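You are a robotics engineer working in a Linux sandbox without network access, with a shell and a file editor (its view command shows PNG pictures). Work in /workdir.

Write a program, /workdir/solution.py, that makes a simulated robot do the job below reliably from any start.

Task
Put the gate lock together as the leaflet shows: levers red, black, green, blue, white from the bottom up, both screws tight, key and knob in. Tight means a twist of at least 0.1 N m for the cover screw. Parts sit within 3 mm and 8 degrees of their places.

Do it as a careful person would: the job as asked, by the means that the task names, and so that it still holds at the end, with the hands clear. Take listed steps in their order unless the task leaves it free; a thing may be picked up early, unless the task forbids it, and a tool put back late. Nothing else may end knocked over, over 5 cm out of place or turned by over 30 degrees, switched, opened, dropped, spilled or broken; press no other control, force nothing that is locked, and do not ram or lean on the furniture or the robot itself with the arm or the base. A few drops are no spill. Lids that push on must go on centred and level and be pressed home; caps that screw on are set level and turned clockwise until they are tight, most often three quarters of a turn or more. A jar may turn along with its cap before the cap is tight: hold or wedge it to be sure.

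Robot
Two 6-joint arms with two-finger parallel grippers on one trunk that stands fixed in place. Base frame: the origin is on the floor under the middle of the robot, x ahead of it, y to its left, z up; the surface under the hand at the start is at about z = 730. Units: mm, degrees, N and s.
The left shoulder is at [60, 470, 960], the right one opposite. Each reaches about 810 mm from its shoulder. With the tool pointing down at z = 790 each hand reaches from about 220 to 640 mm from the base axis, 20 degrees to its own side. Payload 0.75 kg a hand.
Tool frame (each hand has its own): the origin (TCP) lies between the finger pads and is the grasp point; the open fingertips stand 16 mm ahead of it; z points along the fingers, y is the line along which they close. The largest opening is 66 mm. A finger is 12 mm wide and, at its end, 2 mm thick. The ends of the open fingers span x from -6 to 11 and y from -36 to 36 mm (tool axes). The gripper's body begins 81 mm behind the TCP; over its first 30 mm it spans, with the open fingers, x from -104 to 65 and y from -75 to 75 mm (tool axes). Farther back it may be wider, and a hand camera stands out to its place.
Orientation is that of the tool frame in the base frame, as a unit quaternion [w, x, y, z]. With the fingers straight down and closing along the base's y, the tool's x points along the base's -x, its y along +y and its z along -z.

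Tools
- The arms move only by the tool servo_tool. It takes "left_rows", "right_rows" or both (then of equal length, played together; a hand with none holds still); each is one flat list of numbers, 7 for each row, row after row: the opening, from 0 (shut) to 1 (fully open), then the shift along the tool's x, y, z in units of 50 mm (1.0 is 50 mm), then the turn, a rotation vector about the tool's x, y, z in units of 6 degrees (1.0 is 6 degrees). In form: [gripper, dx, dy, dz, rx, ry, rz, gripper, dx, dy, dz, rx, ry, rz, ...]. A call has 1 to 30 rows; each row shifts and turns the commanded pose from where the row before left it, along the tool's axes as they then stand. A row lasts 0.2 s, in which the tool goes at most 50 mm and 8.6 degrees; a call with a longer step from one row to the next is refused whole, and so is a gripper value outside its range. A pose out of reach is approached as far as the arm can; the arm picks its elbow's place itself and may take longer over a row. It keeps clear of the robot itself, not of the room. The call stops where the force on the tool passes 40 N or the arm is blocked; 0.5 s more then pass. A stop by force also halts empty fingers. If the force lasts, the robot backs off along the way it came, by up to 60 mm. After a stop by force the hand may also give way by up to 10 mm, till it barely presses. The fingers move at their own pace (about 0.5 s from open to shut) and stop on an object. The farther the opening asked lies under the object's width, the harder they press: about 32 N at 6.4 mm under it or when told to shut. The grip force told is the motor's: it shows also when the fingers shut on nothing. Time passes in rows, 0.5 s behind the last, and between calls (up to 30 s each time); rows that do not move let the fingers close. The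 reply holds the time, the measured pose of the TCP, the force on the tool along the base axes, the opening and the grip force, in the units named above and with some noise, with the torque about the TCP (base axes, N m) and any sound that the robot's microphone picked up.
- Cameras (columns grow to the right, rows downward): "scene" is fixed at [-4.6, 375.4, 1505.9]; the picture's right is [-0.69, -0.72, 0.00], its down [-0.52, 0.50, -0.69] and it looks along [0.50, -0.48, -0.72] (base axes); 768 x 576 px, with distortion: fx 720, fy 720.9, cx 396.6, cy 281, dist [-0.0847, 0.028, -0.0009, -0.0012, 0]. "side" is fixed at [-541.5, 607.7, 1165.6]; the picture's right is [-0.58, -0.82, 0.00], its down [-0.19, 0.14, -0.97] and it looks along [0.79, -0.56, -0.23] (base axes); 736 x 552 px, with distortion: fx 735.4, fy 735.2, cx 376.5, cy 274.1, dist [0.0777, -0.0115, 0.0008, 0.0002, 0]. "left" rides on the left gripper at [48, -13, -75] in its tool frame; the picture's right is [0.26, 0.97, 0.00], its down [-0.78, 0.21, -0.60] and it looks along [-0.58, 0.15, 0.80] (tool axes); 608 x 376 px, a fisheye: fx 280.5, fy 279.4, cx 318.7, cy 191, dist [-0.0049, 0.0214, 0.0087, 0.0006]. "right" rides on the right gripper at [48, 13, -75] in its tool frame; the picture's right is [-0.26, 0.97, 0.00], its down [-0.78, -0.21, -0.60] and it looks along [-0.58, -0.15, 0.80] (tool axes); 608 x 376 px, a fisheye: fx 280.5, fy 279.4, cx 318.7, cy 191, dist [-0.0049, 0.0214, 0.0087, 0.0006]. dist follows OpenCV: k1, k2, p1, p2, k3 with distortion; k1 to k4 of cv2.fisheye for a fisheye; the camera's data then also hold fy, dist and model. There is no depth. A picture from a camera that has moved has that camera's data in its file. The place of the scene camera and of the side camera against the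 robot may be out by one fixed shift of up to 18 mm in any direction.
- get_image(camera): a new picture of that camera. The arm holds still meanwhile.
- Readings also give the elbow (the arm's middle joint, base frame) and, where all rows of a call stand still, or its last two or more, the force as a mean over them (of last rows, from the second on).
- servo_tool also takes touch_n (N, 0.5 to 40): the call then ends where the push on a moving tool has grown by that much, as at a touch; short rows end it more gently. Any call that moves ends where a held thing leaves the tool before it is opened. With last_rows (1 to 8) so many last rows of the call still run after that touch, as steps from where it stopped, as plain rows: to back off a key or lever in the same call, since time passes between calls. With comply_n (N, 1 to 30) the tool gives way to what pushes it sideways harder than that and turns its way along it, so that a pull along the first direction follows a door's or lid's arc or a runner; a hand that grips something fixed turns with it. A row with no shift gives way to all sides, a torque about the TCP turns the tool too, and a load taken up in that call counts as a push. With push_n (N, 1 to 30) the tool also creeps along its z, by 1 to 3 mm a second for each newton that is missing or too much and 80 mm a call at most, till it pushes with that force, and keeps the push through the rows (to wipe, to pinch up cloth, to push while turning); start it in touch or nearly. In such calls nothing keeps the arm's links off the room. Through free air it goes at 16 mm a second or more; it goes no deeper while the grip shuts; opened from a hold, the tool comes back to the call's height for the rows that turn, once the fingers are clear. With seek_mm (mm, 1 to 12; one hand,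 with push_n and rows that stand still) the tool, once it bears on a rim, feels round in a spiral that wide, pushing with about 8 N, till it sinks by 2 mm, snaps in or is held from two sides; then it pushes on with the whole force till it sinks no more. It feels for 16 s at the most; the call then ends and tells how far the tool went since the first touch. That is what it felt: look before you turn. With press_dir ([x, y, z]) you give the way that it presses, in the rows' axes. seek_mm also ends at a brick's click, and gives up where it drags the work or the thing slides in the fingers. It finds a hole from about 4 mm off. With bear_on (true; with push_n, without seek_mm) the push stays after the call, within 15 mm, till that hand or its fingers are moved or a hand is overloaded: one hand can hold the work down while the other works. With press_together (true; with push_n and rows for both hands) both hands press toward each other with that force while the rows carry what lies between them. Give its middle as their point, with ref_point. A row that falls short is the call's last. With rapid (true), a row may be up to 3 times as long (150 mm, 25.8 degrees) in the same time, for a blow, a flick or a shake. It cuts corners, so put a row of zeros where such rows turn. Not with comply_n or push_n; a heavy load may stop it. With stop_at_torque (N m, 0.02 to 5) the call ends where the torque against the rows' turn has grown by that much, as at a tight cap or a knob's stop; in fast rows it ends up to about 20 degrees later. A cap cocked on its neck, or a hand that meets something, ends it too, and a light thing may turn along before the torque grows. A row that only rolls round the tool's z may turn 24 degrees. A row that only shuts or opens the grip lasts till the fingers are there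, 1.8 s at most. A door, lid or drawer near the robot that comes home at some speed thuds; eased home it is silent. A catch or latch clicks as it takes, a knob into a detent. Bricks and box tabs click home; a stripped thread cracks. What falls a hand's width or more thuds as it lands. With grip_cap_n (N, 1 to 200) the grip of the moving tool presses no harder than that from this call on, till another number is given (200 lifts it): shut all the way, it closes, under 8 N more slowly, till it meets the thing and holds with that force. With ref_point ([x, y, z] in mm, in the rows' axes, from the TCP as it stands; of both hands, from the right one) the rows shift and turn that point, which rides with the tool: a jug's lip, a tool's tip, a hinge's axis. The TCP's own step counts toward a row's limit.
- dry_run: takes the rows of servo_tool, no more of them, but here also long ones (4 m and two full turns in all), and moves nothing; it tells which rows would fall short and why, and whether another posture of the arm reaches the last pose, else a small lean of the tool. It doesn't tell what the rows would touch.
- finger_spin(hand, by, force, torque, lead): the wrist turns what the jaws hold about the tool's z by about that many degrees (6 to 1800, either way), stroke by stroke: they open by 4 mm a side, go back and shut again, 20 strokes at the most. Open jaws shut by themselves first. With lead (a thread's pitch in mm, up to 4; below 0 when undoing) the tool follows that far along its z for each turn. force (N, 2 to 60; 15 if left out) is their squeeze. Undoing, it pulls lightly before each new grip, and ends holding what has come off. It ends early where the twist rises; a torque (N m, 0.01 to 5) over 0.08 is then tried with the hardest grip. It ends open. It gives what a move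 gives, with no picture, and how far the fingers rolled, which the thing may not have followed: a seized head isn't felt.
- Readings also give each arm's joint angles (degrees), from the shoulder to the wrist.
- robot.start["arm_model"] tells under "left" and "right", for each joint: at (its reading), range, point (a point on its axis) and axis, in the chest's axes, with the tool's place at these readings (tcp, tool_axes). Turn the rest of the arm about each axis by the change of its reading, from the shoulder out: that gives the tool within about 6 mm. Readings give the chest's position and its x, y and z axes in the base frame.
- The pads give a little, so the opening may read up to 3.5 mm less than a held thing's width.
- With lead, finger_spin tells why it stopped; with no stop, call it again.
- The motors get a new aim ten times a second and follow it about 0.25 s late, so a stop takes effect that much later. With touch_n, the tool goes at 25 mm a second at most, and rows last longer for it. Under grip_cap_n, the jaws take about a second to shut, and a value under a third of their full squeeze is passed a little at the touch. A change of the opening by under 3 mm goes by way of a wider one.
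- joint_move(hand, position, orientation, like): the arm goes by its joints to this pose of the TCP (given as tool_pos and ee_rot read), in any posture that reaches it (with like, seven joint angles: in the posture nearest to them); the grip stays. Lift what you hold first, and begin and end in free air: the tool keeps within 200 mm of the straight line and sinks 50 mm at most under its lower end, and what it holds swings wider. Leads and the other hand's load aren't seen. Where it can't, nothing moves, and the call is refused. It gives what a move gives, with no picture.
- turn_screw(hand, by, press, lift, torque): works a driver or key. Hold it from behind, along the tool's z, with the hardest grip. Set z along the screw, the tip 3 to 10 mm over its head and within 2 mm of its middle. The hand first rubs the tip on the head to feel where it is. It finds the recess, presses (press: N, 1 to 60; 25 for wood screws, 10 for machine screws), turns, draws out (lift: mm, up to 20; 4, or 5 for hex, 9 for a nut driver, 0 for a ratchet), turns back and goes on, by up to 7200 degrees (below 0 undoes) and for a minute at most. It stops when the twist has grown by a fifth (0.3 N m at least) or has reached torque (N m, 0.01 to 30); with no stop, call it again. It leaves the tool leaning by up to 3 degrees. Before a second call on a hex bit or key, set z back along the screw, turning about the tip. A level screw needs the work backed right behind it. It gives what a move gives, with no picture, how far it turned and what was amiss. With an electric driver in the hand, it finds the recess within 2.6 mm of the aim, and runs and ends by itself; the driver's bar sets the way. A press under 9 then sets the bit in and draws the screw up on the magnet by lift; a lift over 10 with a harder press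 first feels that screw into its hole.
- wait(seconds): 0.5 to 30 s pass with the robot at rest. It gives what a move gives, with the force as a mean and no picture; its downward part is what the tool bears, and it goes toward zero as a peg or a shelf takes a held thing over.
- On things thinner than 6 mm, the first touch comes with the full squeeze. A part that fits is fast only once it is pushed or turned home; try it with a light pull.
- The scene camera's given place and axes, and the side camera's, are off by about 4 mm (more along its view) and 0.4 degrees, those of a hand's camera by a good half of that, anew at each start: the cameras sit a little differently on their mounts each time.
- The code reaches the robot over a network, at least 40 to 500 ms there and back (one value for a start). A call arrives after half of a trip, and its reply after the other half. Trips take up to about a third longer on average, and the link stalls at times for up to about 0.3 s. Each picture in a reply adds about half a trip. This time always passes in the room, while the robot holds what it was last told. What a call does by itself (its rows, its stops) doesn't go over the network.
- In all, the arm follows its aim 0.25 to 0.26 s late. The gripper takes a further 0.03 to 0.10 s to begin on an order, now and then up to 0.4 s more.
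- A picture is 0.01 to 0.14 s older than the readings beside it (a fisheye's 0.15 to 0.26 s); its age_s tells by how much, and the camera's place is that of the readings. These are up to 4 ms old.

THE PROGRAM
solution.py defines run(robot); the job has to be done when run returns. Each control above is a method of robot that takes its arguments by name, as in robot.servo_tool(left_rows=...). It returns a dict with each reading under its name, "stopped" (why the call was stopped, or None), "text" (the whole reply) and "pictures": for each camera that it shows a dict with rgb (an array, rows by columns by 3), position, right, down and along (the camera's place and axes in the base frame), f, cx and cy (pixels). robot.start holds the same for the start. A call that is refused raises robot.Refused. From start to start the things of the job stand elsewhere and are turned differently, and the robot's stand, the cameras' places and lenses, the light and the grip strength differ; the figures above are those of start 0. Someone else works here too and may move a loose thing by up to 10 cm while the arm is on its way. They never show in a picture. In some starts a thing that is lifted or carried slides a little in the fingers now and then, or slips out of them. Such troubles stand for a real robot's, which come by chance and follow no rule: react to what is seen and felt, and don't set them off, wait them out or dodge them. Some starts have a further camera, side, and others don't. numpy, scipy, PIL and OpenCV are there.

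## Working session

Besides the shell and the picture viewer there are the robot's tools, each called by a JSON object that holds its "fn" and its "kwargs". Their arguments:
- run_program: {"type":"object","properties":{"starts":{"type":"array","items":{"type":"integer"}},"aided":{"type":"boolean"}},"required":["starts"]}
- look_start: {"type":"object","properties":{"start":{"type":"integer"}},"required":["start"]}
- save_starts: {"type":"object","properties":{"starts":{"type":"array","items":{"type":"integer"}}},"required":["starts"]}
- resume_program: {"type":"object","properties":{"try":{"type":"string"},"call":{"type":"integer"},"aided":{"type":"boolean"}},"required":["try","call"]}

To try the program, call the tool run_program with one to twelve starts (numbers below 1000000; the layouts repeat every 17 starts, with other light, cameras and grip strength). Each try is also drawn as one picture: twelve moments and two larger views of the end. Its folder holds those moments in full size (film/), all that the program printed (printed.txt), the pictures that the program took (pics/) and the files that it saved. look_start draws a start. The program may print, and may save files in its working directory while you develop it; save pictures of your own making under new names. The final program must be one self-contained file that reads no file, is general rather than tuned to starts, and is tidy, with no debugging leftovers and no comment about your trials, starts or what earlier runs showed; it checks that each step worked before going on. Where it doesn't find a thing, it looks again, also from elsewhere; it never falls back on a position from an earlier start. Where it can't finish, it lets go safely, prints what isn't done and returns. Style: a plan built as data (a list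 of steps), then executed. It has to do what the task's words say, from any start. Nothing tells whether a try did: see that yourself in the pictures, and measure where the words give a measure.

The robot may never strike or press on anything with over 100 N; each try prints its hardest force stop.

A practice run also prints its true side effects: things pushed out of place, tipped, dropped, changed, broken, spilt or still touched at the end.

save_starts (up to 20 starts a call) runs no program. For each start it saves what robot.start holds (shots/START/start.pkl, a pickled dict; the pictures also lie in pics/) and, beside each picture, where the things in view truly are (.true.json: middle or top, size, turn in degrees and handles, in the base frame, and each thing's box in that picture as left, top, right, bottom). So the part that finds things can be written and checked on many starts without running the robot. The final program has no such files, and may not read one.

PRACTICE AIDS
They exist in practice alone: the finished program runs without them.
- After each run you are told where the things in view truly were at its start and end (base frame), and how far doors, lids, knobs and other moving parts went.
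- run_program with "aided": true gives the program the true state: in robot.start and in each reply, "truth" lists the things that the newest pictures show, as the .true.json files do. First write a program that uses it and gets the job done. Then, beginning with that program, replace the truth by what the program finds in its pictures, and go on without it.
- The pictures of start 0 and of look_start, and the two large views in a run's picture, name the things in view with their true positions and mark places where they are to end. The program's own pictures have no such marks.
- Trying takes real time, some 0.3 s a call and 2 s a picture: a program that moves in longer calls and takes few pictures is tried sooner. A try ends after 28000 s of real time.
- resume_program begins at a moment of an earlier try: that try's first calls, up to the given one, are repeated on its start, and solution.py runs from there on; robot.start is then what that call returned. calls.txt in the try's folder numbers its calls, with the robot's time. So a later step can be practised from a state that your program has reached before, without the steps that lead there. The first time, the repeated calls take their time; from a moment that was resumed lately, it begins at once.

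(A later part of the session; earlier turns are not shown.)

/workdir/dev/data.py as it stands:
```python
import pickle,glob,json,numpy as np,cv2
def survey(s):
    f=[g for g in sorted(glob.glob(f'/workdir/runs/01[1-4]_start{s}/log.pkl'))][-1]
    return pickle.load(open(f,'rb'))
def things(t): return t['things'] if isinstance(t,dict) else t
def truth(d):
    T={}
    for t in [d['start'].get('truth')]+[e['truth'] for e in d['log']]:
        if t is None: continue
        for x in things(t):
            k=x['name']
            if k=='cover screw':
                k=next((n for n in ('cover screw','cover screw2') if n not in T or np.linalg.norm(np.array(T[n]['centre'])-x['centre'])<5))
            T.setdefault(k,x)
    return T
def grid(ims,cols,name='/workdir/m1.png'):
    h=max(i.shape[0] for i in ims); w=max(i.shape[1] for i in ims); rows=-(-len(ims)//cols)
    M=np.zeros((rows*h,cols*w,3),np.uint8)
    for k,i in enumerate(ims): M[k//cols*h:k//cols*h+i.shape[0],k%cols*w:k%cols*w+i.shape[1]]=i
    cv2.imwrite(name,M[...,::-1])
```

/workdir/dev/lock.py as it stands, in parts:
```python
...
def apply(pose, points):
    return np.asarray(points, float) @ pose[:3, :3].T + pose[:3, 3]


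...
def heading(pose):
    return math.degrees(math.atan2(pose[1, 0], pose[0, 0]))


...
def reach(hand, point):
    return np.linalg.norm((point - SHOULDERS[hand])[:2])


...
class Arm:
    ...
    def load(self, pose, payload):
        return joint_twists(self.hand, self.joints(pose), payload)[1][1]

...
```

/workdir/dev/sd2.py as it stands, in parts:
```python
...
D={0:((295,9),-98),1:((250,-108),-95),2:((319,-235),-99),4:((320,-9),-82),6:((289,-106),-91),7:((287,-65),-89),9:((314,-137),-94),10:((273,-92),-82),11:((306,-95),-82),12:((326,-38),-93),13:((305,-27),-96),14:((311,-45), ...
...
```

```bash
cd /workdir; cat src/80_skills.py; cat dev/harness.py
```

```text
# ---------------------------------------------------------------- skills

PARKING = {"left": shift(330, 440, 930) @ DOWN, "right": shift(330, -500, 930) @ DOWN}
# Places (x, y), headings and leans from which the hands' cameras cover the table.
OVERVIEWS = {
    "left": [(400, 100, 0, 15), (450, 160, 30, 15), (550, 220, 30, 0), (350, 330, 0, 15)],
    "right": [(300, -20, 0, 15), (500, -200, 0, 15), (500, -260, 60, 15), (500, -440, 60, 15), (300, -560, 90, 15)]}


class Hands:
    """Looking, picking and placing, each checked."""

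    def __init__(self, robot):
        self.robot = robot
        self.arms = {hand: Arm(robot, hand) for hand in SHOULDERS}
        self.scene = Scene(list(self.arms.values()))
        self.planner = Planner(self.scene)

    @staticmethod
    def check(stopped):
        if stopped:
            raise Setback(stopped)

    def park(self, arm):
        if np.linalg.norm(arm.offset_to(PARKING[arm.hand])) > 60:
            self.check(arm.follow(self.planner.route(arm, PARKING[arm.hand])))

    def travel(self, arm, goal):
        for other in self.scene.arms:
            if other is not arm:
                self.park(other)
        self.check(arm.follow(self.planner.route(arm, goal), rest=1))

    def approach(self, glide, goal, heights):
        """Come down through free air in steps, each making up for what the one before left."""
        for height in heights:
            self.check(glide.arm.line(glide.above(goal, height)))

    def lower(self, arm, goal, patience=2):
        """Feel down to the goal in steps so short that a stop takes a few newtons. Returns the height that is left."""
        left, stalls = -arm.offset_to(goal)[2], 0
        while left > 1 and stalls < patience:
            height = max(left - 4.5 - stalls, -0.3 - 2 * stalls)
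            self.check(arm.line(raised(goal, height), free=False))
            before, left = left, -arm.offset_to(goal)[2]
            stalls = stalls + 1 if before - left < 1.8 else 0
        return left

    def grope(self, arm, goal, left, radius):
        """Slide a part that is held up round a circle under a light push. Returns whether it sank."""
        ring = [shift(x, y, left - 3) @ goal for x, y in np.r_[[(0, 0)], circle(0, 0, radius, 8), [(radius, 0)]]]
        self.check(arm.line(*ring, raised(goal, left - 3), free=False))
        return left + arm.offset_to(goal)[2] > 1.5

    def feel_in(self, arm, goal):
        """Lower a part into its seat, feeling for the way wherever it is held up. Returns the height that is left."""
        left, radii = self.lower(arm, goal, 1), [1.2, 2.0, 2.8]
        while left > 2 and radii:
            if self.grope(arm, goal, left, radii[0]):
                goal = shift(*-0.7 * arm.offset_to(goal)[:2]) @ goal
            else:
                radii.pop(0)
            left = self.lower(arm, goal, 1)
        return self.lower(arm, goal) if left <= 2 else left

    def lift(self, arm, height):
        goal = raised(arm.pose, height)
        self.check(arm.line(raised(arm.pose, 4), goal, pace=20, rest=1, free=arm.held is None))
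        if arm.offset_to(goal)[2] > 6:
            self.check(arm.line(goal, pace=20, rest=1))

    # Looking

    def view(self, arm, pose):
        if arm.held is None:
            arm.opening = OPENING
        self.travel(arm, pose)
        return arm.look()

    def overview(self, arm):
        return [self.view(arm, shift(x, y, 960) @ turn("z", yaw) @ turn("y", lean) @ DOWN)
                for x, y, yaw, lean in OVERVIEWS[arm.hand]]

    def views_of(self, point):
        """Pictures of a place, taken one by one by the nearest free hand."""
        arm = min(self.scene.arms, key=lambda arm: (arm.held is not None, reach(arm.hand, point)))
        return (self.view(arm, pose) for pose in self.planner.viewpoints(arm, point))

    def locate(self, name):
        """A thing, looked for if need be: around where it was, then all over the table, then again from elsewhere."""
        thing, pictures = self.scene.things[name], []
        if thing.pose is not None:
            return thing
        if thing.stand:
            thing.stand.lose()
            self.locate(thing.stand.name)
        if thing.last_seen is not None:
            pictures += self.views_of(thing.last_seen)
            if pictures and self.scene.find(thing, pictures, lambda pose: thing.distance(
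                    pose, shift(*thing.last_seen - thing.shape.middle)) < 150):
                return thing
        pictures += [picture for arm in self.scene.arms if arm.held is None for picture in self.overview(arm)]
        if self.scene.find(thing, pictures):
            return thing
        for x, y in itertools.product((340, 600), (250, -50, -350)):
            pictures = pictures[-12:] + list(self.views_of(np.array([x, y, TABLE])))
            if self.scene.find(thing, pictures):
                return thing
        thing.misses.clear()
        raise Setback(f"the {name} is nowhere to be seen")

    def expect(self, thing, picture, *slack):
        if not self.scene.see(thing, picture, *slack):
            thing.lose()
            raise Setback(f"the {thing.name} isn't where it was")

    def look_at_held(self, arm):
        picture = arm.look()
        if not self.scene.see_held(arm.held, picture):
            raise Setback(f"the {arm.held.name} doesn't show between the fingers")
        return picture

    # Picking and placing

    def reach_for(self, thing, move):
        """Bring the open fingers around a part."""
        arm, grasp = move.arm, move.grasp
        thing.put(move.start, thing.holder)
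        arm.opening = min(grasp.width + (RELEASE if thing.holder else 10), OPENING)
        glide = Glide(arm, thing.pose @ grasp.pose)
        self.travel(arm, glide.above(thing.pose @ grasp.pose, HOVER))
        picture = arm.look()
        thing.misses.append(thing.pose)
        self.expect(thing, picture, np.hypot((3, 3, 0.7, 0.4, 0.4, 3), np.divide(thing.wobble, 2)))
        thing.misses.pop()
        goal = thing.pose @ grasp.pose
        if thing.nearly_round:
            self.scene.see_turn(thing, picture)
            move.grasp = Grasp(inv(thing.pose) @ goal, grasp.width)
        self.approach(glide, goal, (20, 12, 5))
        if self.lower(arm, goal) > 3:
            self.lift(arm, HOVER)
            raise Setback(f"something holds the fingers off the {thing.name}")

    def take_hold(self, thing, move):
        self.reach_for(thing, move)
        arm, grasp = move.arm, move.grasp
        arm.grip(0)
        if not grips(arm, grasp.width):
            arm.grip(grasp.width + RELEASE)
            self.lift(arm, HOVER)
            raise Setback(f"the fingers missed the {thing.name}")
        thing.holder, thing.local = arm, squared_up(inv(arm.pose) @ thing.pose, grasp)
        thing.landmark = None
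        arm.hold(thing, grasp.width)

    def drag(self, arm, step):
        """Slide what the hand holds over the table."""
        goal = shift(*step) @ arm.pose
        self.check(arm.line(goal, pace=5, rest=1, free=False))

    def pick(self, thing, move):
        """A part that is too heavy to lift so far out is first drawn nearer."""
        arm = move.arm
        self.take_hold(thing, move)
        if arm.load(arm.pose, arm.lag.payload) > LIFTING_LIMIT:
            self.drag(arm, self.planner.slide(thing, lambda step: 500 * max(
                LIFTING_LIMIT - 0.03, arm.load(shift(*step) @ arm.pose, arm.lag.payload)), 100))
        self.lift(arm, 45)
        picture = self.look_at_held(arm)
        if thing.nearly_round:
            self.scene.see_turn(thing, picture, 45)

    def let_go(self, arm, pose, holder=None):
        arm.grip(arm.held_width + (RELEASE if holder and holder.name == "case" else 2 * RELEASE))
        arm.held.put(pose, holder)
        arm.hold(None)
        self.lift(arm, HOVER)

    def put_down(self, thing, move):
        """Set a part on the table, to take it up anew."""
        arm = move.arm
        glide = Glide(arm, move.goal @ inv(thing.local), thing.local)
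        self.travel(arm, glide.above(move.goal @ inv(thing.local), 25))
        self.look_at_held(arm)
        goal = move.goal @ inv(thing.local)
        self.approach(glide, goal, (13, 6))
        if self.lower(arm, goal) > 5:
            raise Setback(f"something lies where the {thing.name} was to be set down")
        self.let_go(arm, level(thing.pose, TABLE))
        thing.home = thing.pose

    def fetch(self, name, goal):
        """Get a part into a hand that can bring it to the goal, by way of the table if need be."""
        for _ in range(6):
            thing = self.locate(name)
            move = self.planner.next_move(thing, goal)
            if move is None:
                self.make_room(thing)
            elif thing.holder is not move.arm:
                self.pick(thing, move)
            elif move.final:
                return move
            else:
                self.put_down(thing, move)
        raise Setback(f"no grasp brings the {name} to its place")

    def make_room(self, thing):
        if self.planner.first_holds(thing):
            raise Setback(f"the hands can't get at the {thing.name}'s place")
        other = self.planner.blocker(thing)
        move = other and self.planner.move_aside(other, thing.pose)
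        if not move:
            thing.lose()
            raise Setback(f"the hands can't get at the {thing.name}")
        self.pick(other, move)
        self.put_down(other, move)

    def recover(self):
        """After a setback: note a part that has slipped out, and come clear of the work."""
        for arm in self.scene.arms:
            if arm.held is not None and not grips(arm, arm.held_width):
                arm.held.lose()
                arm.hold(None)
            if arm.held is None and arm.opening < arm.width:
                arm.grip(arm.width + RELEASE)
            if arm.pose[2, 3] < TABLE + 110:
                arm.line(raised(arm.pose, HOVER), pace=20, rest=1)


def grips(arm, width):
    return max(width - 4.5, 1.5) < arm.width < width + 2


def squared_up(local, grasp):
    """A part's pose in the hand once the closing fingers have centred it."""
    x, _, z, _, swing, _ = untwist(inv(FINGERTIP) @ local @ grasp.pose @ FINGERTIP)
    return FINGERTIP @ twist(np.array([x, 0, z, 0, swing, 0])) @ inv(grasp.pose @ FINGERTIP)
import pickle, sys, types, time, os, io, traceback
np.set_printoptions(precision=2,suppress=True,linewidth=200)
LOG=[]; STATE={'calls':0}
_m=types.ModuleType('solmod'); sys.modules['solmod']=_m
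for _k,_v in list(globals().items()):
    if isinstance(_v,type) and _v.__module__==__name__:
        _v.__module__='solmod'; setattr(_m,_k,_v)
DBG=open('dbg.txt','w'); PICS=open('fitpics.bin','wb')
def dbg(*a): print(*a,file=DBG,flush=True)
class Proxy:
    def __init__(s,r): s.r=r; s.start=r.start; s.Refused=r.Refused; s.truth={}; s.note(r.start); s.t=r.start.get('time',0)
    def note(s,r):
        t=r.get('truth')
        if t is None: return
        s.last=t['things'] if isinstance(t,dict) else t
        for x in s.last:
            k=x['name']
            if k=='cover screw': k=next(n for n in ('cover screw','cover screw2','x') if n=='x' or n not in s.truth or np.linalg.norm(np.array(s.truth[n]['centre'])-x['centre'])<5)
            o=s.truth.get(k)
            if o and k!='x' and np.linalg.norm(np.array(o['centre'])-x['centre'])>4 and k not in STATE.get('own',k): dbg('  MOVED',k,o['centre'],x['centre'],o['yaw'],x['yaw'])
            s.truth[k]=x
    def __getattr__(s,n):
        def f(**k):
            r=getattr(s.r,n)(**k); STATE['calls']+=1; s.t=r.get('time',s.t)
            if n=='get_image': s.note(r)
            if n not in('get_image','servo_tool') or r.get('stopped') or 'sound' in r.get('text',''):
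                dbg('  !!',n,STATE['calls'],r.get('stopped'),[l for l in r.get('text','').split('\n') if not l.startswith(('left_','right_','chest','time'))])
            return r
        return f
def shape_name(sh):
    for k,v in globals().items():
        if v is sh: return k
    return next((t.name for t in HANDS.scene.things.values() if t.shape is sh),'?')
def packed(p):
    if not hasattr(p,'jpg'):
        b=cv2.imencode('.png',p.rgb)[1].tobytes(); p.jpg=(PICS.tell(),len(b)); PICS.write(b); PICS.flush()
    return p.jpg
_search=Guess.search
def search(self,pictures,*a,**k):
    if 'keep' in k: return _search(self,pictures,*a,**k)
    f=_search(self,pictures,*a,**k)
    if len(pictures)==1 and STATE.get('log'):
        p=pictures[0]; n=shape_name(self.shape)
        LOG.append(dict(call=STATE['calls'],name=n,rgb=packed(p),pose=p.pose,tool=p.tool,width=p.width,hand=p.arm.hand,guess=self.pose,pivot=self.pivot,sigma=self.sigma,solids=[(shape_name(a),b) for a,b in self.solids],fit=f.pose,score=f.score))
        dbg(f'   #{len(LOG)-1} c{STATE["calls"]} {n} {f.score:.2f}/{f.support:.0f}',untwist(inv(self.pivot)@f.pose@inv(self.pose)@self.pivot))
    return f
Guess.search=search
def wrap(cls,name,after):
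    g=getattr(cls,name)
    def f(self,*a,**k):
        r=g(self,*a,**k); after(self,r,*a,**k); return r
    setattr(cls,name,f)
wrap(Hands,'lower',lambda s,r,arm,goal,*a,**k:dbg('  lower',-arm.offset_to(goal),arm.force))
wrap(Hands,'grope',lambda s,r,arm,goal,left,rad:dbg('  grope',rad,r,round(left,1),-arm.offset_to(goal),arm.force))
wrap(Hands,'approach',lambda s,r,g,goal,hs:dbg('  approach',hs[-1],-g.offset(goal)-hs[-1]*UP,untwist(inv(g.above(goal,hs[-1]))@g.arm.pose)[3:]))
wrap(Insert,'line_up',lambda s,r,h,g,b,goal:dbg('  lineup',-g.offset(goal()),g.arm.force,g.arm.q.round()))
wrap(Insert,'aim',lambda s,r,h,arm,b:dbg('  aim',untwist(inv(s.seat)@inv(b.pose)@arm.held.pose)))
wrap(Lay,'adjust',lambda s,r,h,g,b,goal:dbg('  adjusted',-g.offset(goal())@b.pose[:3,:3]))
wrap(Hands,'reach_for',lambda s,r,t,m:dbg('  reach',-m.arm.offset_to(t.pose@m.grasp.pose)))
wrap(Planner,'next_move',lambda s,m,t,g:dbg('  move',m and f'{m.arm.hand} lean {angle(m.grasp.pose[:3,2],-UP):.0f} w {m.grasp.width:.0f} cost {m.cost:.1f} {m.final} {m.start[:3,3]} {m.goal[:3,3]}'))
wrap(Arm,'grip',lambda s,r,o:dbg('  grip',s.hand,round(o,1),'->',s.width,s.reply[s.hand+'_finger_force']))
def checkpoint(k):
    sc=HANDS.scene
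    def ref(x): return x and (x.hand if isinstance(x,Arm) else x.name)
    st=dict(calls=STATE['calls'],arms={h:{a:v for a,v in vars(x).items() if a not in('robot','held','first_picture')}|{'reply':None} for h,x in HANDS.arms.items()},
        things={n:(ref(t.holder),{a:getattr(t,a) for a in('local','landmark','last_seen','home','turned','misses')}|({'rests':t.rests,'wobble':t.wobble} if n=='cover' else {})) for n,t in sc.things.items()},
        sight=[(a.hand,*r) for a,*r in sc.calibration.sightings],cov=sc.calibration.covariance,extra={a:v for a,v in vars(sc).items() if a not in('arms','things','calibration','pictures')})
    import gzip; pickle.dump(st,gzip.open(f'ck{k}.pkl','wb',1))
def restore(path):
    import gzip; st=pickle.load(gzip.open(path,'rb')); sc=HANDS.scene; STATE['calls']=st['calls']
    for h,d in st['arms'].items(): vars(HANDS.arms[h]).update(d)
    for n,(holder,d) in st['things'].items():
        t=sc.things[n]; vars(t).update(d); t.holder=holder and (HANDS.arms.get(holder) or sc.things[holder])
        if holder in('case','cover') and n!='case': sc.things[holder].fitted.append(t)
        if holder in HANDS.arms: HANDS.arms[holder].held=t
    sc.calibration.sightings=[(HANDS.arms[h],*r) for h,*r in st['sight']]; sc.calibration.covariance=st['cov']; vars(sc).update(st['extra'])
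def truth_poses(T):
    out={}
    M={'lock case':('case',(0,0)),'dead bolt':('bolt',(0,0)),'bevelled latch':('latch',(0,-6)),'brass ward ring':('ring',(0,0)),
       'brass follower':('follower',(-2.7,0)),'lock cover plate':('cover',(0,0)),'gate key':('key',(0,0)),'brass door knob':('knob',(0,0)),
       'cover screw':('first screw',(0,0)),'cover screw2':('second screw',(0,0))}
    for c in LEVERS: M[c+'-marked lock lever']=(c+' lever',(27.5,-LEVERS[c][0]/2))
    for k,(n,o) in M.items():
        if k in T:
            t=T[k]; z=t['foot_top_z'][0] if n!='cover' else t['centre'][2]-7
            out[n]=shift(*t['centre'][:2],z)@turn('z',t['yaw'])@shift(-o[0],-o[1])
    return out
def begin(robot,resume=None):
    global HANDS,ROBOT
    ROBOT=Proxy(robot)
    if resume: ROBOT.start=pickle.load(open(os.path.dirname(resume)+'/start.pkl','rb'))
    pickle.dump(ROBOT.start,open('start.pkl','wb'))
    HANDS=Hands(ROBOT)
    if resume: restore(resume)
    return HANDS
def finish():
    pickle.dump(LOG,open('fits.pkl','wb')); import resource; print('cpu',round(time.process_time()),'MB',resource.getrusage(resource.RUSAGE_SELF).ru_maxrss//1000)
CALLS=[]
_send=Arm.send
def send(self,aims,rest=0,**o):
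    a0,q0,t0=self.aim.copy(),self.q.copy(),self.robot.t
    r=_send(self,aims,rest,**o)
    CALLS.append(dict(call=STATE['calls'],hand=self.hand,aim0=a0,q0=q0,aims=np.array(aims),rest=rest,q=self.q.copy(),t0=t0,t=self.robot.t,force=self.force,held=self.held and self.held.name,stopped=r,pose=self.pose,tag=STATE.get('tag'),lagstate=self.lag.state.copy(),direction=self.direction.copy(),torque=self.reply[self.hand+'_wrist_torque']))
    return r
Arm.send=send
_finish=finish
def finish(): pickle.dump(CALLS,open('calls.pkl','wb')); _finish()

wrap(Arm,'roll',lambda s,r,d,**k:d>50 and s.width<15 and dbg('  roll',d,k.get('stop_at_torque'),(r or '')[:60],round(s.twist,3),round(s.q[5]),s.width,s.force,[(x['centre'],x['yaw']) for x in ROBOT.last if x['name'] in('cover screw',) and x['centre'][2]>745]))
wrap(Scene,'see_seated',lambda s,r,t,p,seat:dbg('  seated',t.name,r,untwist(inv(seat)@t.local)))
wrap(Hands,'drag',lambda s,r,arm,step:dbg('  drag',step,arm.pose[:3,3],arm.force))
wrap(Scene,'find',lambda s,r,t,*a:STATE.get('log') and dbg('  find',t.name,r,r and untwist(t.pose)))
wrap(Scene,'see_turn',lambda s,r,t,p,*a:dbg('  turn',round(heading(t.pose))))
wrap(Planner,'stance',lambda s,r,h:dbg('  stance',r[0].hand,r[1],round(reach(r[0].hand,h))))
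def true_seat(step):
    '''true pose of the part against its seat, if the newest picture shows both'''
    name=getattr(step,'part',None); now={}
    for x in getattr(ROBOT,'last',[]): now.setdefault(x['name'],x)
    T=truth_poses(ROBOT.truth)
    if name is None or 'case' not in T: return ''
    if 'screw' in name: return [np.round([*apply(inv(T['case']),x['centre']),x['yaw']],1) for x in ROBOT.last if x['name']=='cover screw' and x['centre'][2]>745]
    if name not in T: return '?'
    return untwist(inv(T['case']@(shift(z=29.4) if step.base=='cover' else frame())@step.seat)@T[name])[[0,1,2,5]].round(1)
TRUE={'bolt':'dead bolt','latch':'bevelled latch','ring':'brass ward ring','follower':'brass follower','cover':'lock cover plate','key':'gate key','knob':'brass door knob'}
RESUME=None; STEPS=None
def main(robot):
    H=begin(robot,RESUME); fails=0
    for k in STEPS or range(len(PLAN)):
        st=PLAN[k]; checkpoint(k); dbg('STEP',k,st,'call',STATE['calls'],'t',H.robot.t); part=getattr(st,'part','')
        STATE['own']=(TRUE.get(part),part.replace(' lever','-marked lock lever'))
        STATE['log']=k>0; c=STATE['calls']
        try: ok=carry_out(st,H)
        except Exception: ok=False; print(traceback.format_exc()[-600:])
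        r=true_seat(st); dbg('  TRUE',k,part,r)
        if not ok:
            print('FAILED',k,'from call',c); fails+=1
            if fails>1 or k in(0,11): break
            carry_out(Withdraw(),H)
    checkpoint(99); print('end',STATE['calls'],H.robot.t)
    carry_out(Withdraw(),H)
_recover=Hands.recover
def recover(s): dbg('  SETBACK',STATE['calls'],sys.exc_info()[1]); _recover(s)
Hands.recover=recover

def run(robot):
    try: main(robot)
    except Setback as e: print('setback',e)
    except Exception: print(traceback.format_exc())
    finish()
```

```bash
cd /workdir; cat src/90_plan.py; cat build.py; cat dev/x0.py; cat dev/lg.sh
```

```text
# ---------------------------------------------------------------- the steps

@dataclass
class Survey:
    """Look over the table, calibrate the cameras and the arms, and find the things."""

    def __str__(self):
        return "find the parts"

    def run(self, hands):
        pictures = [arm.first_picture for arm in hands.scene.arms]
        for arm in hands.scene.arms:
            pictures += hands.overview(arm)
            own = [picture for picture in pictures if picture.arm is arm]
            seat_camera(arm, own)
            for picture in own:
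                picture.update()
            arm.table_colour = table_colour(own)
        hands.scene.find_all(pictures)


@dataclass
class Insert:
    """Set a part into its seat, given in the axes of the case or the cover."""
    part: str
    base: str
    seat: np.ndarray
    entry: float                # how far above the seat it first meets what guides it
    drop: float = 0.0           # how far above the seat it is let go
    square: float = 0.0         # how far above the seat it meets a square hole

    def __str__(self):
        return f"put the {self.part} in"

    def run(self, hands):
        base, thing = hands.locate(self.base), hands.scene.things[self.part]
        before = base.pose
        move = hands.fetch(self.part, raised(before @ self.seat, self.drop))
        arm, seat = move.arm, inv(before) @ raised(move.goal, -self.drop)

        def hand_at(height):
            """The hand's pose when the part is so far above its seat."""
            return base.pose @ raised(seat, height) @ inv(thing.local)

        glide = Glide(arm, hand_at(self.entry), thing.local)
        self.arrive(hands, glide, base, hand_at)
        for _ in range(4):
            self.line_up(hands, glide, base, functools.partial(hand_at, self.entry - 2))
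            if self.push_home(hands, arm, hand_at(self.drop)):
                break
            hands.lift(arm, arm.offset_to(hand_at(self.entry + 19))[2])
        else:
            raise Setback(f"the {self.part} won't go in")
        self.adjust(hands, glide, base, functools.partial(hand_at, self.drop))
        hands.let_go(arm, base.pose @ seat, base)
        self.confirm(hands, arm, base, thing, seat)
        base.fitted.append(thing)

    def aim(self, hands, arm, base):
        hands.expect(base, hands.look_at_held(arm))

    def arrive(self, hands, glide, base, hand_at):
        hands.travel(glide.arm, glide.above(hand_at(self.entry), 26))
        self.aim(hands, glide.arm, base)

    def line_up(self, hands, glide, base, goal):
        """Glide down to where the part just enters."""
        hands.approach(glide, goal(), [15])
        self.aim(hands, glide.arm, base)
        hands.approach(glide, goal(), (10, 5))
        if np.linalg.norm(glide.offset(goal())[:2]) > 1:
            hands.approach(glide, goal(), (15, 10, 5))
        hands.check(glide.arm.line(goal(), free=False))

    def push_home(self, hands, arm, goal):
        left = hands.feel_in(arm, goal)
        for degrees in (6, -6, 12, -12, 18, -18, 24, -24, 30, -30, 36, -36, 42, -42) if self.square else ():
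            if abs(left - self.square) > 3:
                break
            turned = swung(goal, (goal @ arm.held.local)[:3, 3], degrees)
            hands.check(arm.line(raised(turned, left + 3), free=False))
            left = hands.lower(arm, turned)
        return left < 2.2

    def adjust(self, hands, glide, base, goal):
        """Nothing is left to do where the seat guides the part."""

    def in_place(self, off):
        return np.linalg.norm(off[:3]) < 3 and np.linalg.norm(off[3:]) < 8

    def confirm(self, hands, arm, base, thing, seat):
        """Look at the part from where the hand is and, unless it is seen to sit right, from elsewhere."""
        seen = False
        for picture in itertools.chain([arm.look()], hands.views_of(thing.pose[:3, 3])):
            if hands.scene.see(base, picture) and hands.scene.see_seated(thing, picture, seat):
                seen, off = True, untwist(inv(seat) @ thing.local)
                off[5] *= len(thing.turns) == 1
                if self.in_place(off):
                    return
        if seen:
            raise Setback(f"the {self.part} isn't in its place")


@dataclass
class Lay(Insert):
    """Set in a part that nothing guides along x. If it comes to lie off, it is slid along by its nose."""
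    nose: tuple = ()
    exact: float = 0.0          # how far off it may be let go

    def run(self, hands):
        base, thing = hands.locate(self.base), hands.scene.things[self.part]
        off = untwist(inv(self.seat) @ thing.local) if thing.holder is base else None
        if off is None or not self.in_place(off * (0, 1, 1, 1, 1, 1)):
            return super().run(hands)
        choices = itertools.product(hands.scene.arms, grasps(self.nose, thing.grasps[0].width))
        holds = hands.planner.holds(thing, thing.pose, choices)
        move = hands.planner.join(holds, holds)
        if move is None:
            raise Setback(f"the hands can't get at the {self.part}")
        hands.take_hold(thing, move)
        hands.drag(move.arm, -off[0] * base.pose[:3, 0])
        hands.let_go(move.arm, base.pose @ self.seat, base)
        self.confirm(hands, move.arm, base, thing, self.seat)
        base.fitted.append(thing)

    def adjust(self, hands, glide, base, goal):
        for _ in range(5):
            self.aim(hands, glide.arm, base)
            if abs(glide.offset(goal()) @ base.pose[:3, 0]) < self.exact:
                return
            for height in (11, 7, 3.5, 0):
                hands.check(glide.arm.line(glide.above(goal(), height), free=False))

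    def in_place(self, off):
        return super().in_place(off) and abs(off[0]) < self.exact + 0.9


@dataclass
class Close(Insert):
    """Set the cover on. It hides the case, which is therefore measured from beside it."""

    def aim(self, hands, arm, base):
        hands.scene.see(base, hands.look_at_held(arm), (0.7, 0.7, 0.3, 0.15, 0.15, 0.2), 200)

    def arrive(self, hands, glide, base, hand_at):
        hands.travel(glide.arm, hands.planner.peek(glide.arm, hand_at(self.entry + 30), base))
        hands.expect(base, hands.look_at_held(glide.arm))
        hands.travel(glide.arm, glide.above(hand_at(self.entry), 24))

    def confirm(self, hands, arm, case, cover, seat):
        """From now on the cover is what is seen of the lock."""
        hands.expect(cover, arm.look(), (1, 1, 1, 1, 1, 1))
        cover.put(cover.pose)
        case.holder, case.local, case.landmark = cover, inv(seat), None
        cover.rests, cover.wobble, cover.home = (seat,), 0, cover.pose
        cover.landmark = Landmark(level(cover.pose, TABLE + seat[2, 3]))


@dataclass
class DrawNear:
    """Slide the case a little toward a shoulder, so that a hand can stand upright over each screw."""
    holes: tuple
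    limit: float = 44

    def __str__(self):
        return "draw the case nearer"

    def run(self, hands):
        case, cover = hands.locate("case"), hands.locate("cover")
        carrier = min(SHOULDERS, key=lambda hand: reach(hand, cover.pose[:3, 3]))

        def cost(step):
            holes = apply(case.pose, [(x, y, 0) for x, y in self.holes]) + step
            farthest = max(min(reach(hand, hole) for hand in SHOULDERS) for hole in holes)
            return max(farthest, 605) + max(reach(carrier, apply(case.pose, (-18, 32, 0)) + step), 550)

        step = hands.planner.slide(case, cost, self.limit)
        if cost(np.zeros(3)) - cost(step) < 8:
            return
        pull = unit(step) @ case.pose[:3, :3]
        moves = [Move(arm, grasp, case.pose, None, cost - 0.5 * unit(grasp.pose[:2, 3]) @ pull[:2] * 60, True)
                 for (arm, grasp), (cost, _) in hands.planner.holds(case, case.pose).items()]
        if moves:
            move = min(moves, key=lambda move: move.cost)
            hands.take_hold(case, move)
            hands.drag(move.arm, step)
            hands.let_go(move.arm, level(case.pose, TABLE))
            hands.expect(case, move.arm.look(), (4, 4, 0.6, 0.3, 0.3, 6))
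            case.landmark = Landmark(level(case.pose, TABLE))


@dataclass
class Tighten:
    """Turn a screw down with the fingers: by long rolls of the wrist, then by short strokes till it is tight."""
    part: str
    hole: tuple
    THREAD, ROLL, OPEN, TIGHT = 2160, 315, 21, 0.12

    def __str__(self):
        return f"tighten the {self.part}"

    def run(self, hands):
        cover, screw = hands.locate("cover"), hands.scene.things[self.part]
        hole = (*self.hole, 2.6)
        arm, lean = hands.planner.stance(apply(cover.pose, hole))

        def stance(roll, aside):
            """The fingertips on the cover, with the screw so far aside from the wrist's axis."""
            head = apply(cover.pose, hole) + UP * lean / 10
            return (shift(*head) @ turn("z", bearing(arm.hand, head)) @ turn("y", -lean) @ DOWN
                    @ turn("z", roll) @ shift(-aside, 0, -16))

        def stroke(degrees, aside, height, **options):
            """Pinch the head, roll and let go. Returns why the roll fell short, or None."""
            hands.check(arm.roll(arm.joints(stance(-degrees / 2, aside))[5] - arm.q[5]))
            hands.expect(cover, arm.look())
            goal = stance(-degrees / 2, aside)
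            hands.approach(Glide(arm, goal), goal, (13, 8.5, 4.5))
            hands.lower(arm, raised(goal, height), 1)
            arm.grip(0)
            stopped = arm.roll(degrees, **options) if grips(arm, 11) else "missed"
            arm.grip(self.OPEN)
            hands.check(arm.line(raised(arm.pose, 17)))
            return stopped

        arm.opening = self.OPEN
        hands.travel(arm, raised(stance(0, 0), 25))
        while screw.turned < self.THREAD:
            screw.turned += self.ROLL / (2 if stroke(self.ROLL, 0, 2 - 5 * screw.turned / self.THREAD) else 1)
        tight = 0
        for _ in range(16):
            tight += "torque" in (stroke(60, 2.5, -4, pace=6, stop_at_torque=self.TIGHT) or "")
            if tight == 3:
                screw.local = shift(*self.hole, -16.9)
                return hands.lift(arm, 25)
        raise Setback(f"the {self.part} doesn't come tight")


@dataclass
class Withdraw:
    """Put down what is still held, and take the hands away."""

    def __str__(self):
        return "take the hands clear"

    def run(self, hands):
        for arm in hands.scene.arms:
            move = arm.held and hands.planner.move_aside(arm.held)
            if move:
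                hands.put_down(arm.held, move)
        for arm in hands.scene.arms:
            hands.park(arm)


# ---------------------------------------------------------------- the plan

SCREW_HOLES = {"first screw": (-68, 43), "second screw": (66, -43)}

PLAN = [
    Survey(),
    Lay("bolt", "case", shift(30.1, -2, 4), 33, nose=(69, 0, 14), exact=0.6),
    Insert("ring", "case", shift(2, -36, 4), 23, drop=5),
    *(Insert(colour + " lever", "case", shift(-40, -2, 8 + 4 * k) @ turn("z", 1), 29 - 4 * k, drop=1.5)
      for k, colour in enumerate(LEVERS)),
    Lay("latch", "case", shift(28.8, 44.8, 4), 25, drop=9, nose=(65, 0, 5), exact=0.8),
    Insert("follower", "case", shift(-18, 32, 4), 4.5),
    DrawNear(tuple(SCREW_HOLES.values())),
    Close("cover", "case", shift(0, 0, 29.4), 8),
    *(step for name, hole in SCREW_HOLES.items()
      for step in (Insert(name, "cover", shift(*hole, -10.4), 13), Tighten(name, hole))),
    Insert("key", "cover", shift(2, -36, -16), 19),
    Insert("knob", "cover", shift(-18, 32, -18), 31, square=17),
]
ATTEMPTS = 5


def carry_out(step, hands):
    for _ in range(ATTEMPTS):
        try:
            step.run(hands)
            return True
        except (Setback, hands.robot.Refused) as setback:
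            print(f"{step}: {setback}")
            hands.recover()
    return False


def run(robot):
    hands = Hands(robot)
    for number, step in enumerate(PLAN):
        if not carry_out(step, hands):
            print("Not done:", "; ".join(map(str, PLAN[number:])))
            break
    carry_out(Withdraw(), hands)
import sys,glob
src=''.join(open(f).read() for f in sorted(glob.glob('/workdir/src/*.py')))
open('/workdir/dev/lock.py','w').write(src)
if sys.argv[1:]==['final']: open('/workdir/solution.py','w').write(src)
elif sys.argv[1:]:
    extra=open('/workdir/dev/harness.py').read()+open(sys.argv[1]).read()+'\n'+'\n'.join(sys.argv[2:])+'\n'
    open('/workdir/solution.py','w').write(src+'\n\n'+extra)

#!/bin/bash
# lg.sh RUN from_step to_step [pattern]
awk -v a=$2 -v b=$3 '/^STEP/{s=$2} s>=a&&s<=b' runs/$1*/dbg.txt | grep -E "${4:-STEP|TRUE|SETBACK|MOVED lock case|!!|move|find|drag|stance|twists|turn|lower|seek|seated}" | sed -e 's/  */ /g; s/\[ /[/g; s/ \]/]/g' | cut -c1-170
```

```bash
cd /workdir/dev; cat sd2.py; cat g4.py; cat dry.py; cat ck.py; cat vf.py; ls; ls ../runs | tail -30; python3 - <<'E'
import pickle
s=pickle.load(open('/workdir/runs/046_start52/start.pkl','rb'))
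print(s['arm_model']['left'])
E
```

```text
from util import *
D={0:((295,9),-98),1:((250,-108),-95),2:((319,-235),-99),4:((320,-9),-82),6:((289,-106),-91),7:((287,-65),-89),9:((314,-137),-94),10:((273,-92),-82),11:((306,-95),-82),12:((326,-38),-93),13:((305,-27),-96),14:((311,-45),-94)}
if __name__=='__main__':
  out=[]
  for s in (0,4,7,10,12,14):
    sc,P,G=pickle.load(open(f'sc{s}.pkl','rb')); c,yaw=D[s]; T=G@shift(*c,745.5)@turn('z',yaw); pts=apply(T,[(x,0,0) for x in range(-100,101,20)])
    def q(p):
        u=p.project(pts); return (p.inside(u)&~p.hidden(pts,p.fingers())).sum()*np.linalg.norm(np.diff(u,axis=0),axis=1).mean()
    p=max(P,key=q); e=apply(inv(T),p.eye); roll=np.degrees(np.arctan2(-e[1],e[2]))
    g=np.stack(np.meshgrid(np.arange(-112,112,.25),np.arange(-25,25,.25)),-1); W=apply(T@turn('x',roll),np.insert(g,2,0,axis=2))
    im=cv2.remap(p.rgb,*p.project(W).astype(np.float32).transpose(2,0,1),cv2.INTER_CUBIC)
    for x in range(-110,111,10): cv2.line(im,((x+112)*4,0),((x+112)*4,14 if x%50==0 else 7),(255,255,0),1)
    for y in range(-20,21,5): cv2.line(im,(0,(y+25)*4),(8,(y+25)*4),(255,255,0),1)
    print(s,e); out.append(im)
  grid(out,2)
from util import *
import sys,lock
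NM={'screw1':'first screw','screw2':'second screw',**{c:c+' lever' for c in LV}}
ORDER=['case',*[c+' lever' for c in LV],'cover','bolt','latch','knob','key block','key','follower','ring','first screw','second screw']
for s in map(int,sys.argv[1].split(',')):
    A,P,T=load(s); TP={NM.get(n,n):p for n,(sh,p) in truth_poses(T).items()}; TP['key block']=TP['key']@shift(50,0,-6)
    t=time.time(); seed=int(sys.argv[2])
    if seed:
        P=P[2:] if seed%2 else P
        for a in A.values(): a.errors=np.random.default_rng([seed,s,len(a.hand)]).normal(size=21)*ERROR_SIGMA*.7
    for a in A.values(): seat_camera(a,[p for p in P if p.arm is a])
    for p in P: p.update()
    for a in A.values(): a.table_colour=table_colour([p for p in P if p.arm is a])
    sc=Scene(list(A.values())); out=[]
    sc.find_all(P)
    L=[n for n in ORDER[:6]+['bolt','latch'] if sc.things[n].local is not None]
    a=np.array([TP[n][:2,3] for n in L]); b=np.array([sc.things[n].pose[:2,3] for n in L]); ok=np.linalg.norm(a-b,axis=1)<25; a,b=a[ok],b[ok]
    ca,cb=a.mean(0),b.mean(0); H=(a-ca).T@(b-cb); G=shift(*cb)@turn('z',np.degrees(np.arctan2(H[0,1]-H[1,0],H[0,0]+H[1,1])))@shift(*-ca)
    for n in ORDER:
        th=sc.things[n]; tg=[G@TP[k] for k in TP if k==n or 'screw' in n and 'screw' in k]
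        def d(p):
            return min(np.linalg.norm(apply(p,th.shape.corners)-apply(q@turn('z',g),th.shape.corners),axis=1).mean() for q in tg for g in (th.turns if n!='knob' else ANY_TURN))
        pass
        e=99 if th.local is None else d(th.pose)
        out.append(f"{n[:3]}!{e:.0f}" if e>(8 if n in("cover","knob") else 3.5) else "")
    print(s,' '.join(out),round(time.time()-t),flush=True)
    if seed: continue
    for p in P: p.materials=p.responses=None
    for a in A.values(): a.robot=a.first_picture=None
    pickle.dump((sc,P,G),open(f'sc{s}.pkl','wb'))
'''kinematic dry run of the plan on surveyed scenes'''
from util import *
import sys,lock,traceback
def install(sc):
    for a in sc.arms:
        a.lag=Lag(a.hand); a.robot=None; a.held=None; a.as_gripped=None; a.opening=66; a.twist=0; a.guess_aim()
    old=sc.things; sc.things={t.name:t for t in lock_parts()}
    for n,t in sc.things.items(): t.local,t.home,t.landmark=old[n].local,old[n].local,old[n].landmark
N={'calls':0,'rows':0,'looks':0}; OUT=[]
def play(s,rows,**o):
    N['calls']+=1; N['rows']+=len(rows); q=s.aim.copy()
    for _ in range(3): q=s.aim-s.lag.predict(q,s.direction)
    s.q=q; s.width=max(s.opening,s.held_width if s.held else 0); s.twist=0.15
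    if 'stop_at_torque' in o: return 'torque'
Arm.play=play
_follow=Arm.follow
def follow(s,path,*a,**k):
    qs=[s.q]+list(path); m=min(min((q-JOINT_LOW).min(),(JOINT_HIGH-q).min()) for q in path)
    if m<0: OUT.append(f'LIM{m:.0f}')
    solids=SC.solids(*[t for t in SC.things.values() if s.held and s.held.carries(t)]); worst=9
    for p,q in zip(qs,qs[1:]):
        for x in np.linspace(p,q,2+int(np.abs(p-q).max()/4))[1:]:
            worst=min(worst,SC.clearance(apply(s.true_pose(x),hand_points(s.opening or s.width)),solids,9))
    if worst<-1.5 and s.opening>0: OUT.append(f'HIT{worst:.0f}')
    return _follow(s,path,*a,**k)
Arm.follow=follow
def look(s): N['looks']+=1
Arm.look=look
Scene.see=Scene.see_held=lambda s,*a:True
Scene.see_turn=lambda s,*a:None; Scene.see_seated=lambda s,*a:True
lock.grips=lambda a,w:True
def loc(s,n):
    t=s.scene.things[n]
    if t.pose is None: raise Setback('lost '+n)
    return t
Hands.locate=loc
_pick=Hands.pick
def pick(s,t,m):
    OUT.append(f'{"" if t.name==PART else t.name[:4]+"@"}{m.arm.hand[0]}{angle(m.grasp.pose[:3,2],-UP):.0f}{"*" if m.grasp.width!=t.grasps[0].width else ""}/{m.cost:.0f}'); _pick(s,t,m)
Hands.pick=pick
_drag=Hands.drag
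def drag(s,a,step): OUT.append(f'drag{np.linalg.norm(step):.0f}'); _drag(s,a,step)
Hands.drag=drag
_st=Planner.stance
def stance(s,h):
    r=_st(s,h); OUT.append(f'{r[0].hand[0]}{r[1]}'); return r
Planner.stance=stance
if __name__=='__main__':
  for s in map(int,sys.argv[1].split(',')):
    SC,P,G=pickle.load(open(f'sc{s}.pkl','rb')); install(SC); t=time.process_time()
    H=Hands.__new__(Hands); H.scene=SC; H.arms={a.hand:a for a in SC.arms}; H.planner=Planner(SC); line=[]
    for k in N: N[k]=0
    for st in PLAN[1:]+[Withdraw()]:
        PART=getattr(st,'part',''); OUT.clear()
        try: st.run(H)
        except Setback as e:
            OUT.append(f'FAIL({e})')
            for a in SC.arms:
                if a.held: a.held.put(a.held.pose); a.hold(None)
            if isinstance(st,Insert): SC.things[st.part].put(SC.things[st.base].pose@st.seat,SC.things[st.base])
        line.append((PART[:3] if isinstance(st,Insert) else type(st).__name__[:2])+':'+'>'.join(dict.fromkeys(OUT)))
    print(s,' '.join(line),N,round(time.process_time()-t),flush=True)
'''load a checkpoint offline'''
import sys,os,pickle,types,glob
def load_ck(run,k):
    os.makedirs('/tmp/ck',exist_ok=True); os.chdir('/tmp/ck')
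    g={'__name__':'sol'}; m=types.ModuleType('sol'); sys.modules['sol']=m
    exec(compile(open('/workdir/dev/lock.py').read()+open('/workdir/dev/harness.py').read(),'sol','exec'),m.__dict__)
    d=glob.glob(f'/workdir/runs/{run}*')[0]
    class R: start=pickle.load(open(d+'/start.pkl','rb')); Refused=KeyError
    m.begin(R,f'{d}/ck{k}.pkl'); return m
"""view logged fits: vf.py run ids [scale] [radius]"""
from util import *
import sys,lock
TH={t.name:t.shape for t in lock_parts()}
def shp(n): return getattr(lock,n,None) or TH.get(n)
class FA: 
    def __init__(s,e): s.q=np.zeros(6); s.width=e['width']; s.e=e; s.mount=inv(e['tool'])@e['pose']; s.hand=e['hand']
    def true_pose(s,q): return s.e['tool']
def pic(e): return Picture(FA(e),dict(rgb=e['rgb'],f=280.5,fy=279.4,cx=318.7,cy=191.,dist=np.array([-0.0049,0.0214,0.0087,0.0006])))
class Lazy(list):
    dir=None
    def __getitem__(s,i):
        e=list.__getitem__(s,i)
        if isinstance(e['rgb'],tuple):
            f=open(s.dir+'/fitpics.bin','rb'); f.seek(e['rgb'][0]); return dict(e,rgb=cv2.imdecode(np.frombuffer(f.read(e['rgb'][1]),np.uint8),1))
        return e if e['rgb'].ndim==3 else dict(e,rgb=cv2.imdecode(e['rgb'],1))
def fits(run):
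    f=sorted(glob.glob(f'/workdir/runs/{run}*/fits.pkl'))[-1]; L=Lazy(pickle.load(open(f,'rb'))); L.dir=f[:-9]; return L
def show(e,scale=1,r=None,guess=False,plain=False):
    p=pic(e); im=cv2.resize(p.rgb,None,fx=scale,fy=scale,interpolation=cv2.INTER_CUBIC); sh=shp(e['name'])
    if p.rgb.mean()<200: im=(255*(im/255.)**0.7).astype(np.uint8)
    sol=[(shp(n),T) for n,T in e['solids'] if shp(n)]+p.fingers()
    for T,col in ([(e['guess'],(255,0,0))] if guess else [])+([] if plain else [(e['fit'],(0,255,0))]):
        for u in p.outline(sh,T,sol)[1]:
            x,y=np.round((u+.5)*scale-.5).astype(int); im[y:y+1+(scale>2),x:x+1+(scale>2)]=col
    if r:
        x,y=(np.clip(p.project(apply(e['fit'],sh.middle)),0,(607,375))*scale).astype(int); R=int(r*scale)
        im=cv2.copyMakeBorder(im,R,R,R,R,cv2.BORDER_CONSTANT)[y:y+2*R,x:x+2*R].copy()
    cv2.putText(im,f"{e['name']} {e['score']:.2f}",(3,14),0,.5,(255,255,0),1); return im
if __name__=='__main__':
    L=fits(sys.argv[1]); ids=sys.argv[2].split(','); sc=float(sys.argv[3]) if len(sys.argv)>3 else 1; r=int(sys.argv[4]) if len(sys.argv)>4 else None
    ims=[show(L[int(i.strip('pg'))],sc,r,'g' in i,'p' in i) for i in ids]
    grid(ims,min(len(ims),max(1,1830//ims[0].shape[1])))
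__pycache__
b1.py
b2.py
b3.py
b4.py
b5.py
bl_043_start18.pkl
bl_043_start21.pkl
bl_043_start31.pkl
bundle.py
c1.py
c2.py
c3.py
c4.py
cal.pkl
cam.py
caseD.pkl
caseT.pkl
cf1.py
ck.py
colours.pkl
d1.py
d2.py
data.py
dry.py
e1.py
e2.py
ed.py
ex.py
f1.py
f2.py
f3.py
f4.py
ff1.py
ff2.py
ff3.py
ff4.py
ff5.py
ff6.py
ff7.py
g1.py
g2.py
g3.py
g4.py
g5.py
h1.py
harness.py
k1.py
k2.py
k3.py
k4.py
kin.py
l1.py
l2.py
l3.py
l4.py
lg.sh
lock.py
m1.py
mf.py
mfa.txt
models0.py
mont.py
o1
o2
openmask.pkl
p1.py
p2.py
p3.py
pf.py
r13.py
rackT.pkl
rect.py
s1.py
sc0.pkl
sc1.pkl
sc1.py
sc10.pkl
sc11.pkl
sc12.pkl
sc13.pkl
sc14.pkl
sc15.pkl
sc16.pkl
sc2.pkl
sc2.py
sc3.pkl
sc3.py
sc4.pkl
sc5.pkl
sc6.pkl
sc7.pkl
sc8.pkl
sc9.pkl
screws.pkl
sd1.py
sd2.py
shape.py
showidx.py
showlog.py
sim.py
sim2.py
src_bak1
st.py
t1.py
t2.py
t3.py
t4.py
t5.py
t6.py
t7.py
t8.py
t9.py
tn1.py
util.py
v2.py
vf.py
w1.py
w2.py
w3.py
w4.py
x0.py
x1.py
x10.py
x11.py
x12.py
x13.py
x14.py
x2.py
x3.py
x4.py
x5.py
x6.py
x7.py
x8.py
x9.py
z1.py
z2.py
z3.py
z4.py
038_start1
039_start1
040_start1
041_start1
042_start1
043_start17
043_start18
043_start21
043_start31
044_start1
045_start34
045_start35
045_start36
045_start37
045_start38
045_start39
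045_start40
045_start41
045_start42
045_start43
045_start44
045_start46
046_start52
046_start53
046_start54
046_start55
046_start56
046_start57
046_start58
046_start60
{'at': [28.56, 7.76, 0.0, 86.17, -0.04, 86.97, 28.48], 'range': [[-175.0, 175.0], [-104.0, 70.0], [0.0, 0.0], [2.0, 178.0], [-175.0, 175.0], [-105.0, 126.0], [-175.0, 175.0]], 'point': [[60.0, 470.0, -48.0], [60.0, 470.0, 0.0], [60.0, 470.0, 0.0], [147.4, 422.4, 289.2], [322.6, 327.0, 275.5], [410.3, 279.4, 268.7], [408.9, 280.2, 164.0]], 'axis': [[0.0, 0.0, -1.0], [0.4781, 0.8783, 0.0], [0.0, 0.0, 0.0], [0.4781, 0.8783, 0.0], [-0.8763, 0.4769, 0.0684], [0.4781, 0.8783, 0.0008], [0.0133, -0.0081, 0.9999]], 'slides': [False, False, False, False, False, False, False], 'tcp': [407.7, 281.0, 69.0], 'tool_axes': [[-0.9999, 0.0005, 0.0125], [0.0006, 1.0, 0.0081], [-0.0125, 0.0081, -0.9999]]}
```

```bash
cd /workdir/dev; cat util.py; cat ed.py; OMP_NUM_THREADS=1 python3 sd2.py; OMP_NUM_THREADS=1 python3 - <<'E'
from util import *
from sd2 import D
for s in range(17):
    sc,P,G=pickle.load(open(f'sc{s}.pkl','rb')); c=sc.things['case'].pose
    H=apply(c,[(-68,43,0),(66,-43,0)])
    print(s,c[:2,3].round(),round(heading(c)),[[round(reach(h,x)) for x in H] for h in('left','right')],D.get(s))
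E
```

```text
from lock import *
from data import *
import time
np.set_printoptions(precision=2,suppress=True,linewidth=200)
LV={'red':(5.9,-2),'black':(1.4,-7),'green':(4.4,-4),'blue':(2.8,-8),'white':(7.3,-3)}
LVS={c:lever(c,*p) for c,p in LV.items()}
def truth_poses(T):
    out={}
    M={'lock case':('case',CASE,(0,0)),'dead bolt':('bolt',BOLT,(0,0)),'bevelled latch':('latch',LATCH,(0,-6)),'brass ward ring':('ring',RING,(0,0)),
       'brass follower':('follower',FOLLOWER,(-2.7,0)),'lock cover plate':('cover',COVER,(0,0)),'gate key':('key',KEY,(0,0)),'brass door knob':('knob',KNOB,(0,0)),
       'cover screw':('screw1',SCREW,(0,0)),'cover screw2':('screw2',SCREW,(0,0))}
    for c in LV: M[c+'-marked lock lever']=(c,LVS[c],(27.5,-LV[c][0]/2))
    for k,(n,sh,o) in M.items():
        if k in T:
            t=T[k]; z=t['foot_top_z'][0] if n!='cover' else t['centre'][2]-7
            out[n]=(sh,shift(*t['centre'][:2],z)@turn('z',t['yaw'])@shift(-o[0],-o[1]))
    return out
class Rb: pass
def load(s):
    d=survey(s); rb=Rb(); rb.start=d['start']; A={h:Arm(rb,h) for h in SHOULDERS}
    P=[]
    for e in [dict(hand=h,data=rb.start['pictures'][h],width=rb.start[h+'_width']) for h in A]+d['log']:
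        a=A[e['hand']]; a.q=inverse(a.hand,a.camera_pose(e['data'])@inv(a.given_mount)); a.width=e['width']; P.append(Picture(a,e['data']))
    return A,P,truth(d)
def draw(pic,items,scale=1,crop=None,fingers=True):
    im=cv2.resize(pic.rgb,None,fx=scale,fy=scale,interpolation=cv2.INTER_CUBIC)
    for k,it in enumerate(items):
        sh,T=it[:2]; col=it[2] if len(it)>2 else (0,255,0)
        for u in pic.outline(sh,T,pic.fingers() if fingers else [])[1]:
            x,y=np.round((u+.5)*scale-.5).astype(int); im[y:y+1+(scale>2),x:x+1+(scale>2)]=col
    if crop is not None:
        c,r=crop; x,y=(np.array(c)*scale).astype(int); r=int(r*scale)
        im=cv2.copyMakeBorder(im,r,r,r,r,cv2.BORDER_CONSTANT); x=int(np.clip(x,0,im.shape[1]-2*r)); y=int(np.clip(y,0,im.shape[0]-2*r)); im=im[y:y+2*r,x:x+2*r]
    return im
def loadcal(s):
    A,P,T=load(s); C,L=pickle.load(open('/workdir/dev/cal.pkl','rb'))[s]; TP=truth_poses(T)
    for h,a in A.items(): a.errors,a.mount=C[h]
    for p in P: p.update()
    a=np.array([TP[n][1][:2,3] for n in L]); b=np.array([L[n][:2,3] for n in L])
    ca,cb=a.mean(0),b.mean(0); H=(a-ca).T@(b-cb); th=np.degrees(np.arctan2(H[0,1]-H[1,0],H[0,0]+H[1,1]))
    G=shift(*cb)@turn('z',th)@shift(*-ca)
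    TP={n:(sh,L[n] if n in L else G@T0) for n,(sh,T0) in TP.items()}
    return A,P,T,TP,G
def sub(f,a,b,n=1):
    f='/workdir/'+f; s=open(f).read(); assert a in s,(f,a); open(f,'w').write(s.replace(a,b) if n==0 else s.replace(a,b,n))
def between(f,a,b,new):
    f='/workdir/'+f; s=open(f).read(); i=s.index(a); j=s.index(b,i) if b else len(s); open(f,'w').write(s[:i]+new+s[j:])
0 [ 16.85 -27.84 299.52]
4 [-90.25  67.52 298.49]
7 [-56.65 -12.82 304.64]
10 [-92.78  12.23 296.41]
12 [-124.9    40.62  300.26]
14 [-40.36 -44.12 299.21]
0 [470. -99.] -88 [[673, 735], [630, 478]] ((295, 9), -98)
1 [408. -64.] -86 [[603, 677], [614, 458]] ((250, -108), -95)
2 [ 451. -249.] -86 [[777, 864], [519, 385]] ((319, -235), -99)
3 [ 396. -216.] -100 [[738, 796], [501, 344]] None
4 [442. -17.] -85 [[589, 654], [671, 516]] ((320, -9), -82)
5 [ 397. -130.] -85 [[648, 734], [556, 403]] None
6 [431. -79.] -100 [[648, 685], [619, 460]] ((289, -106), -91)
7 [446. -94.] -81 [[643, 728], [614, 467]] ((287, -65), -89)
8 [ 488. -161.] -87 [[730, 800], [602, 457]] None
9 [ 421. -201.] -89 [[725, 804], [526, 378]] ((314, -137), -94)
10 [ 386. -143.] -94 [[664, 731], [541, 384]] ((273, -92), -82)
11 [ 410. -105.] -88 [[638, 714], [584, 429]] ((306, -95), -82)
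12 [438. -97.] -90 [[653, 716], [609, 454]] ((326, -38), -93)
13 [ 446. -136.] -71 [[664, 775], [577, 449]] ((305, -27), -96)
14 [416. -65.] -91 [[616, 677], [619, 461]] ((311, -45), -94)
15 [ 443. -115.] -78 [[654, 748], [595, 453]] None
16 [ 451. -232.] -91 [[770, 843], [532, 388]] None
```

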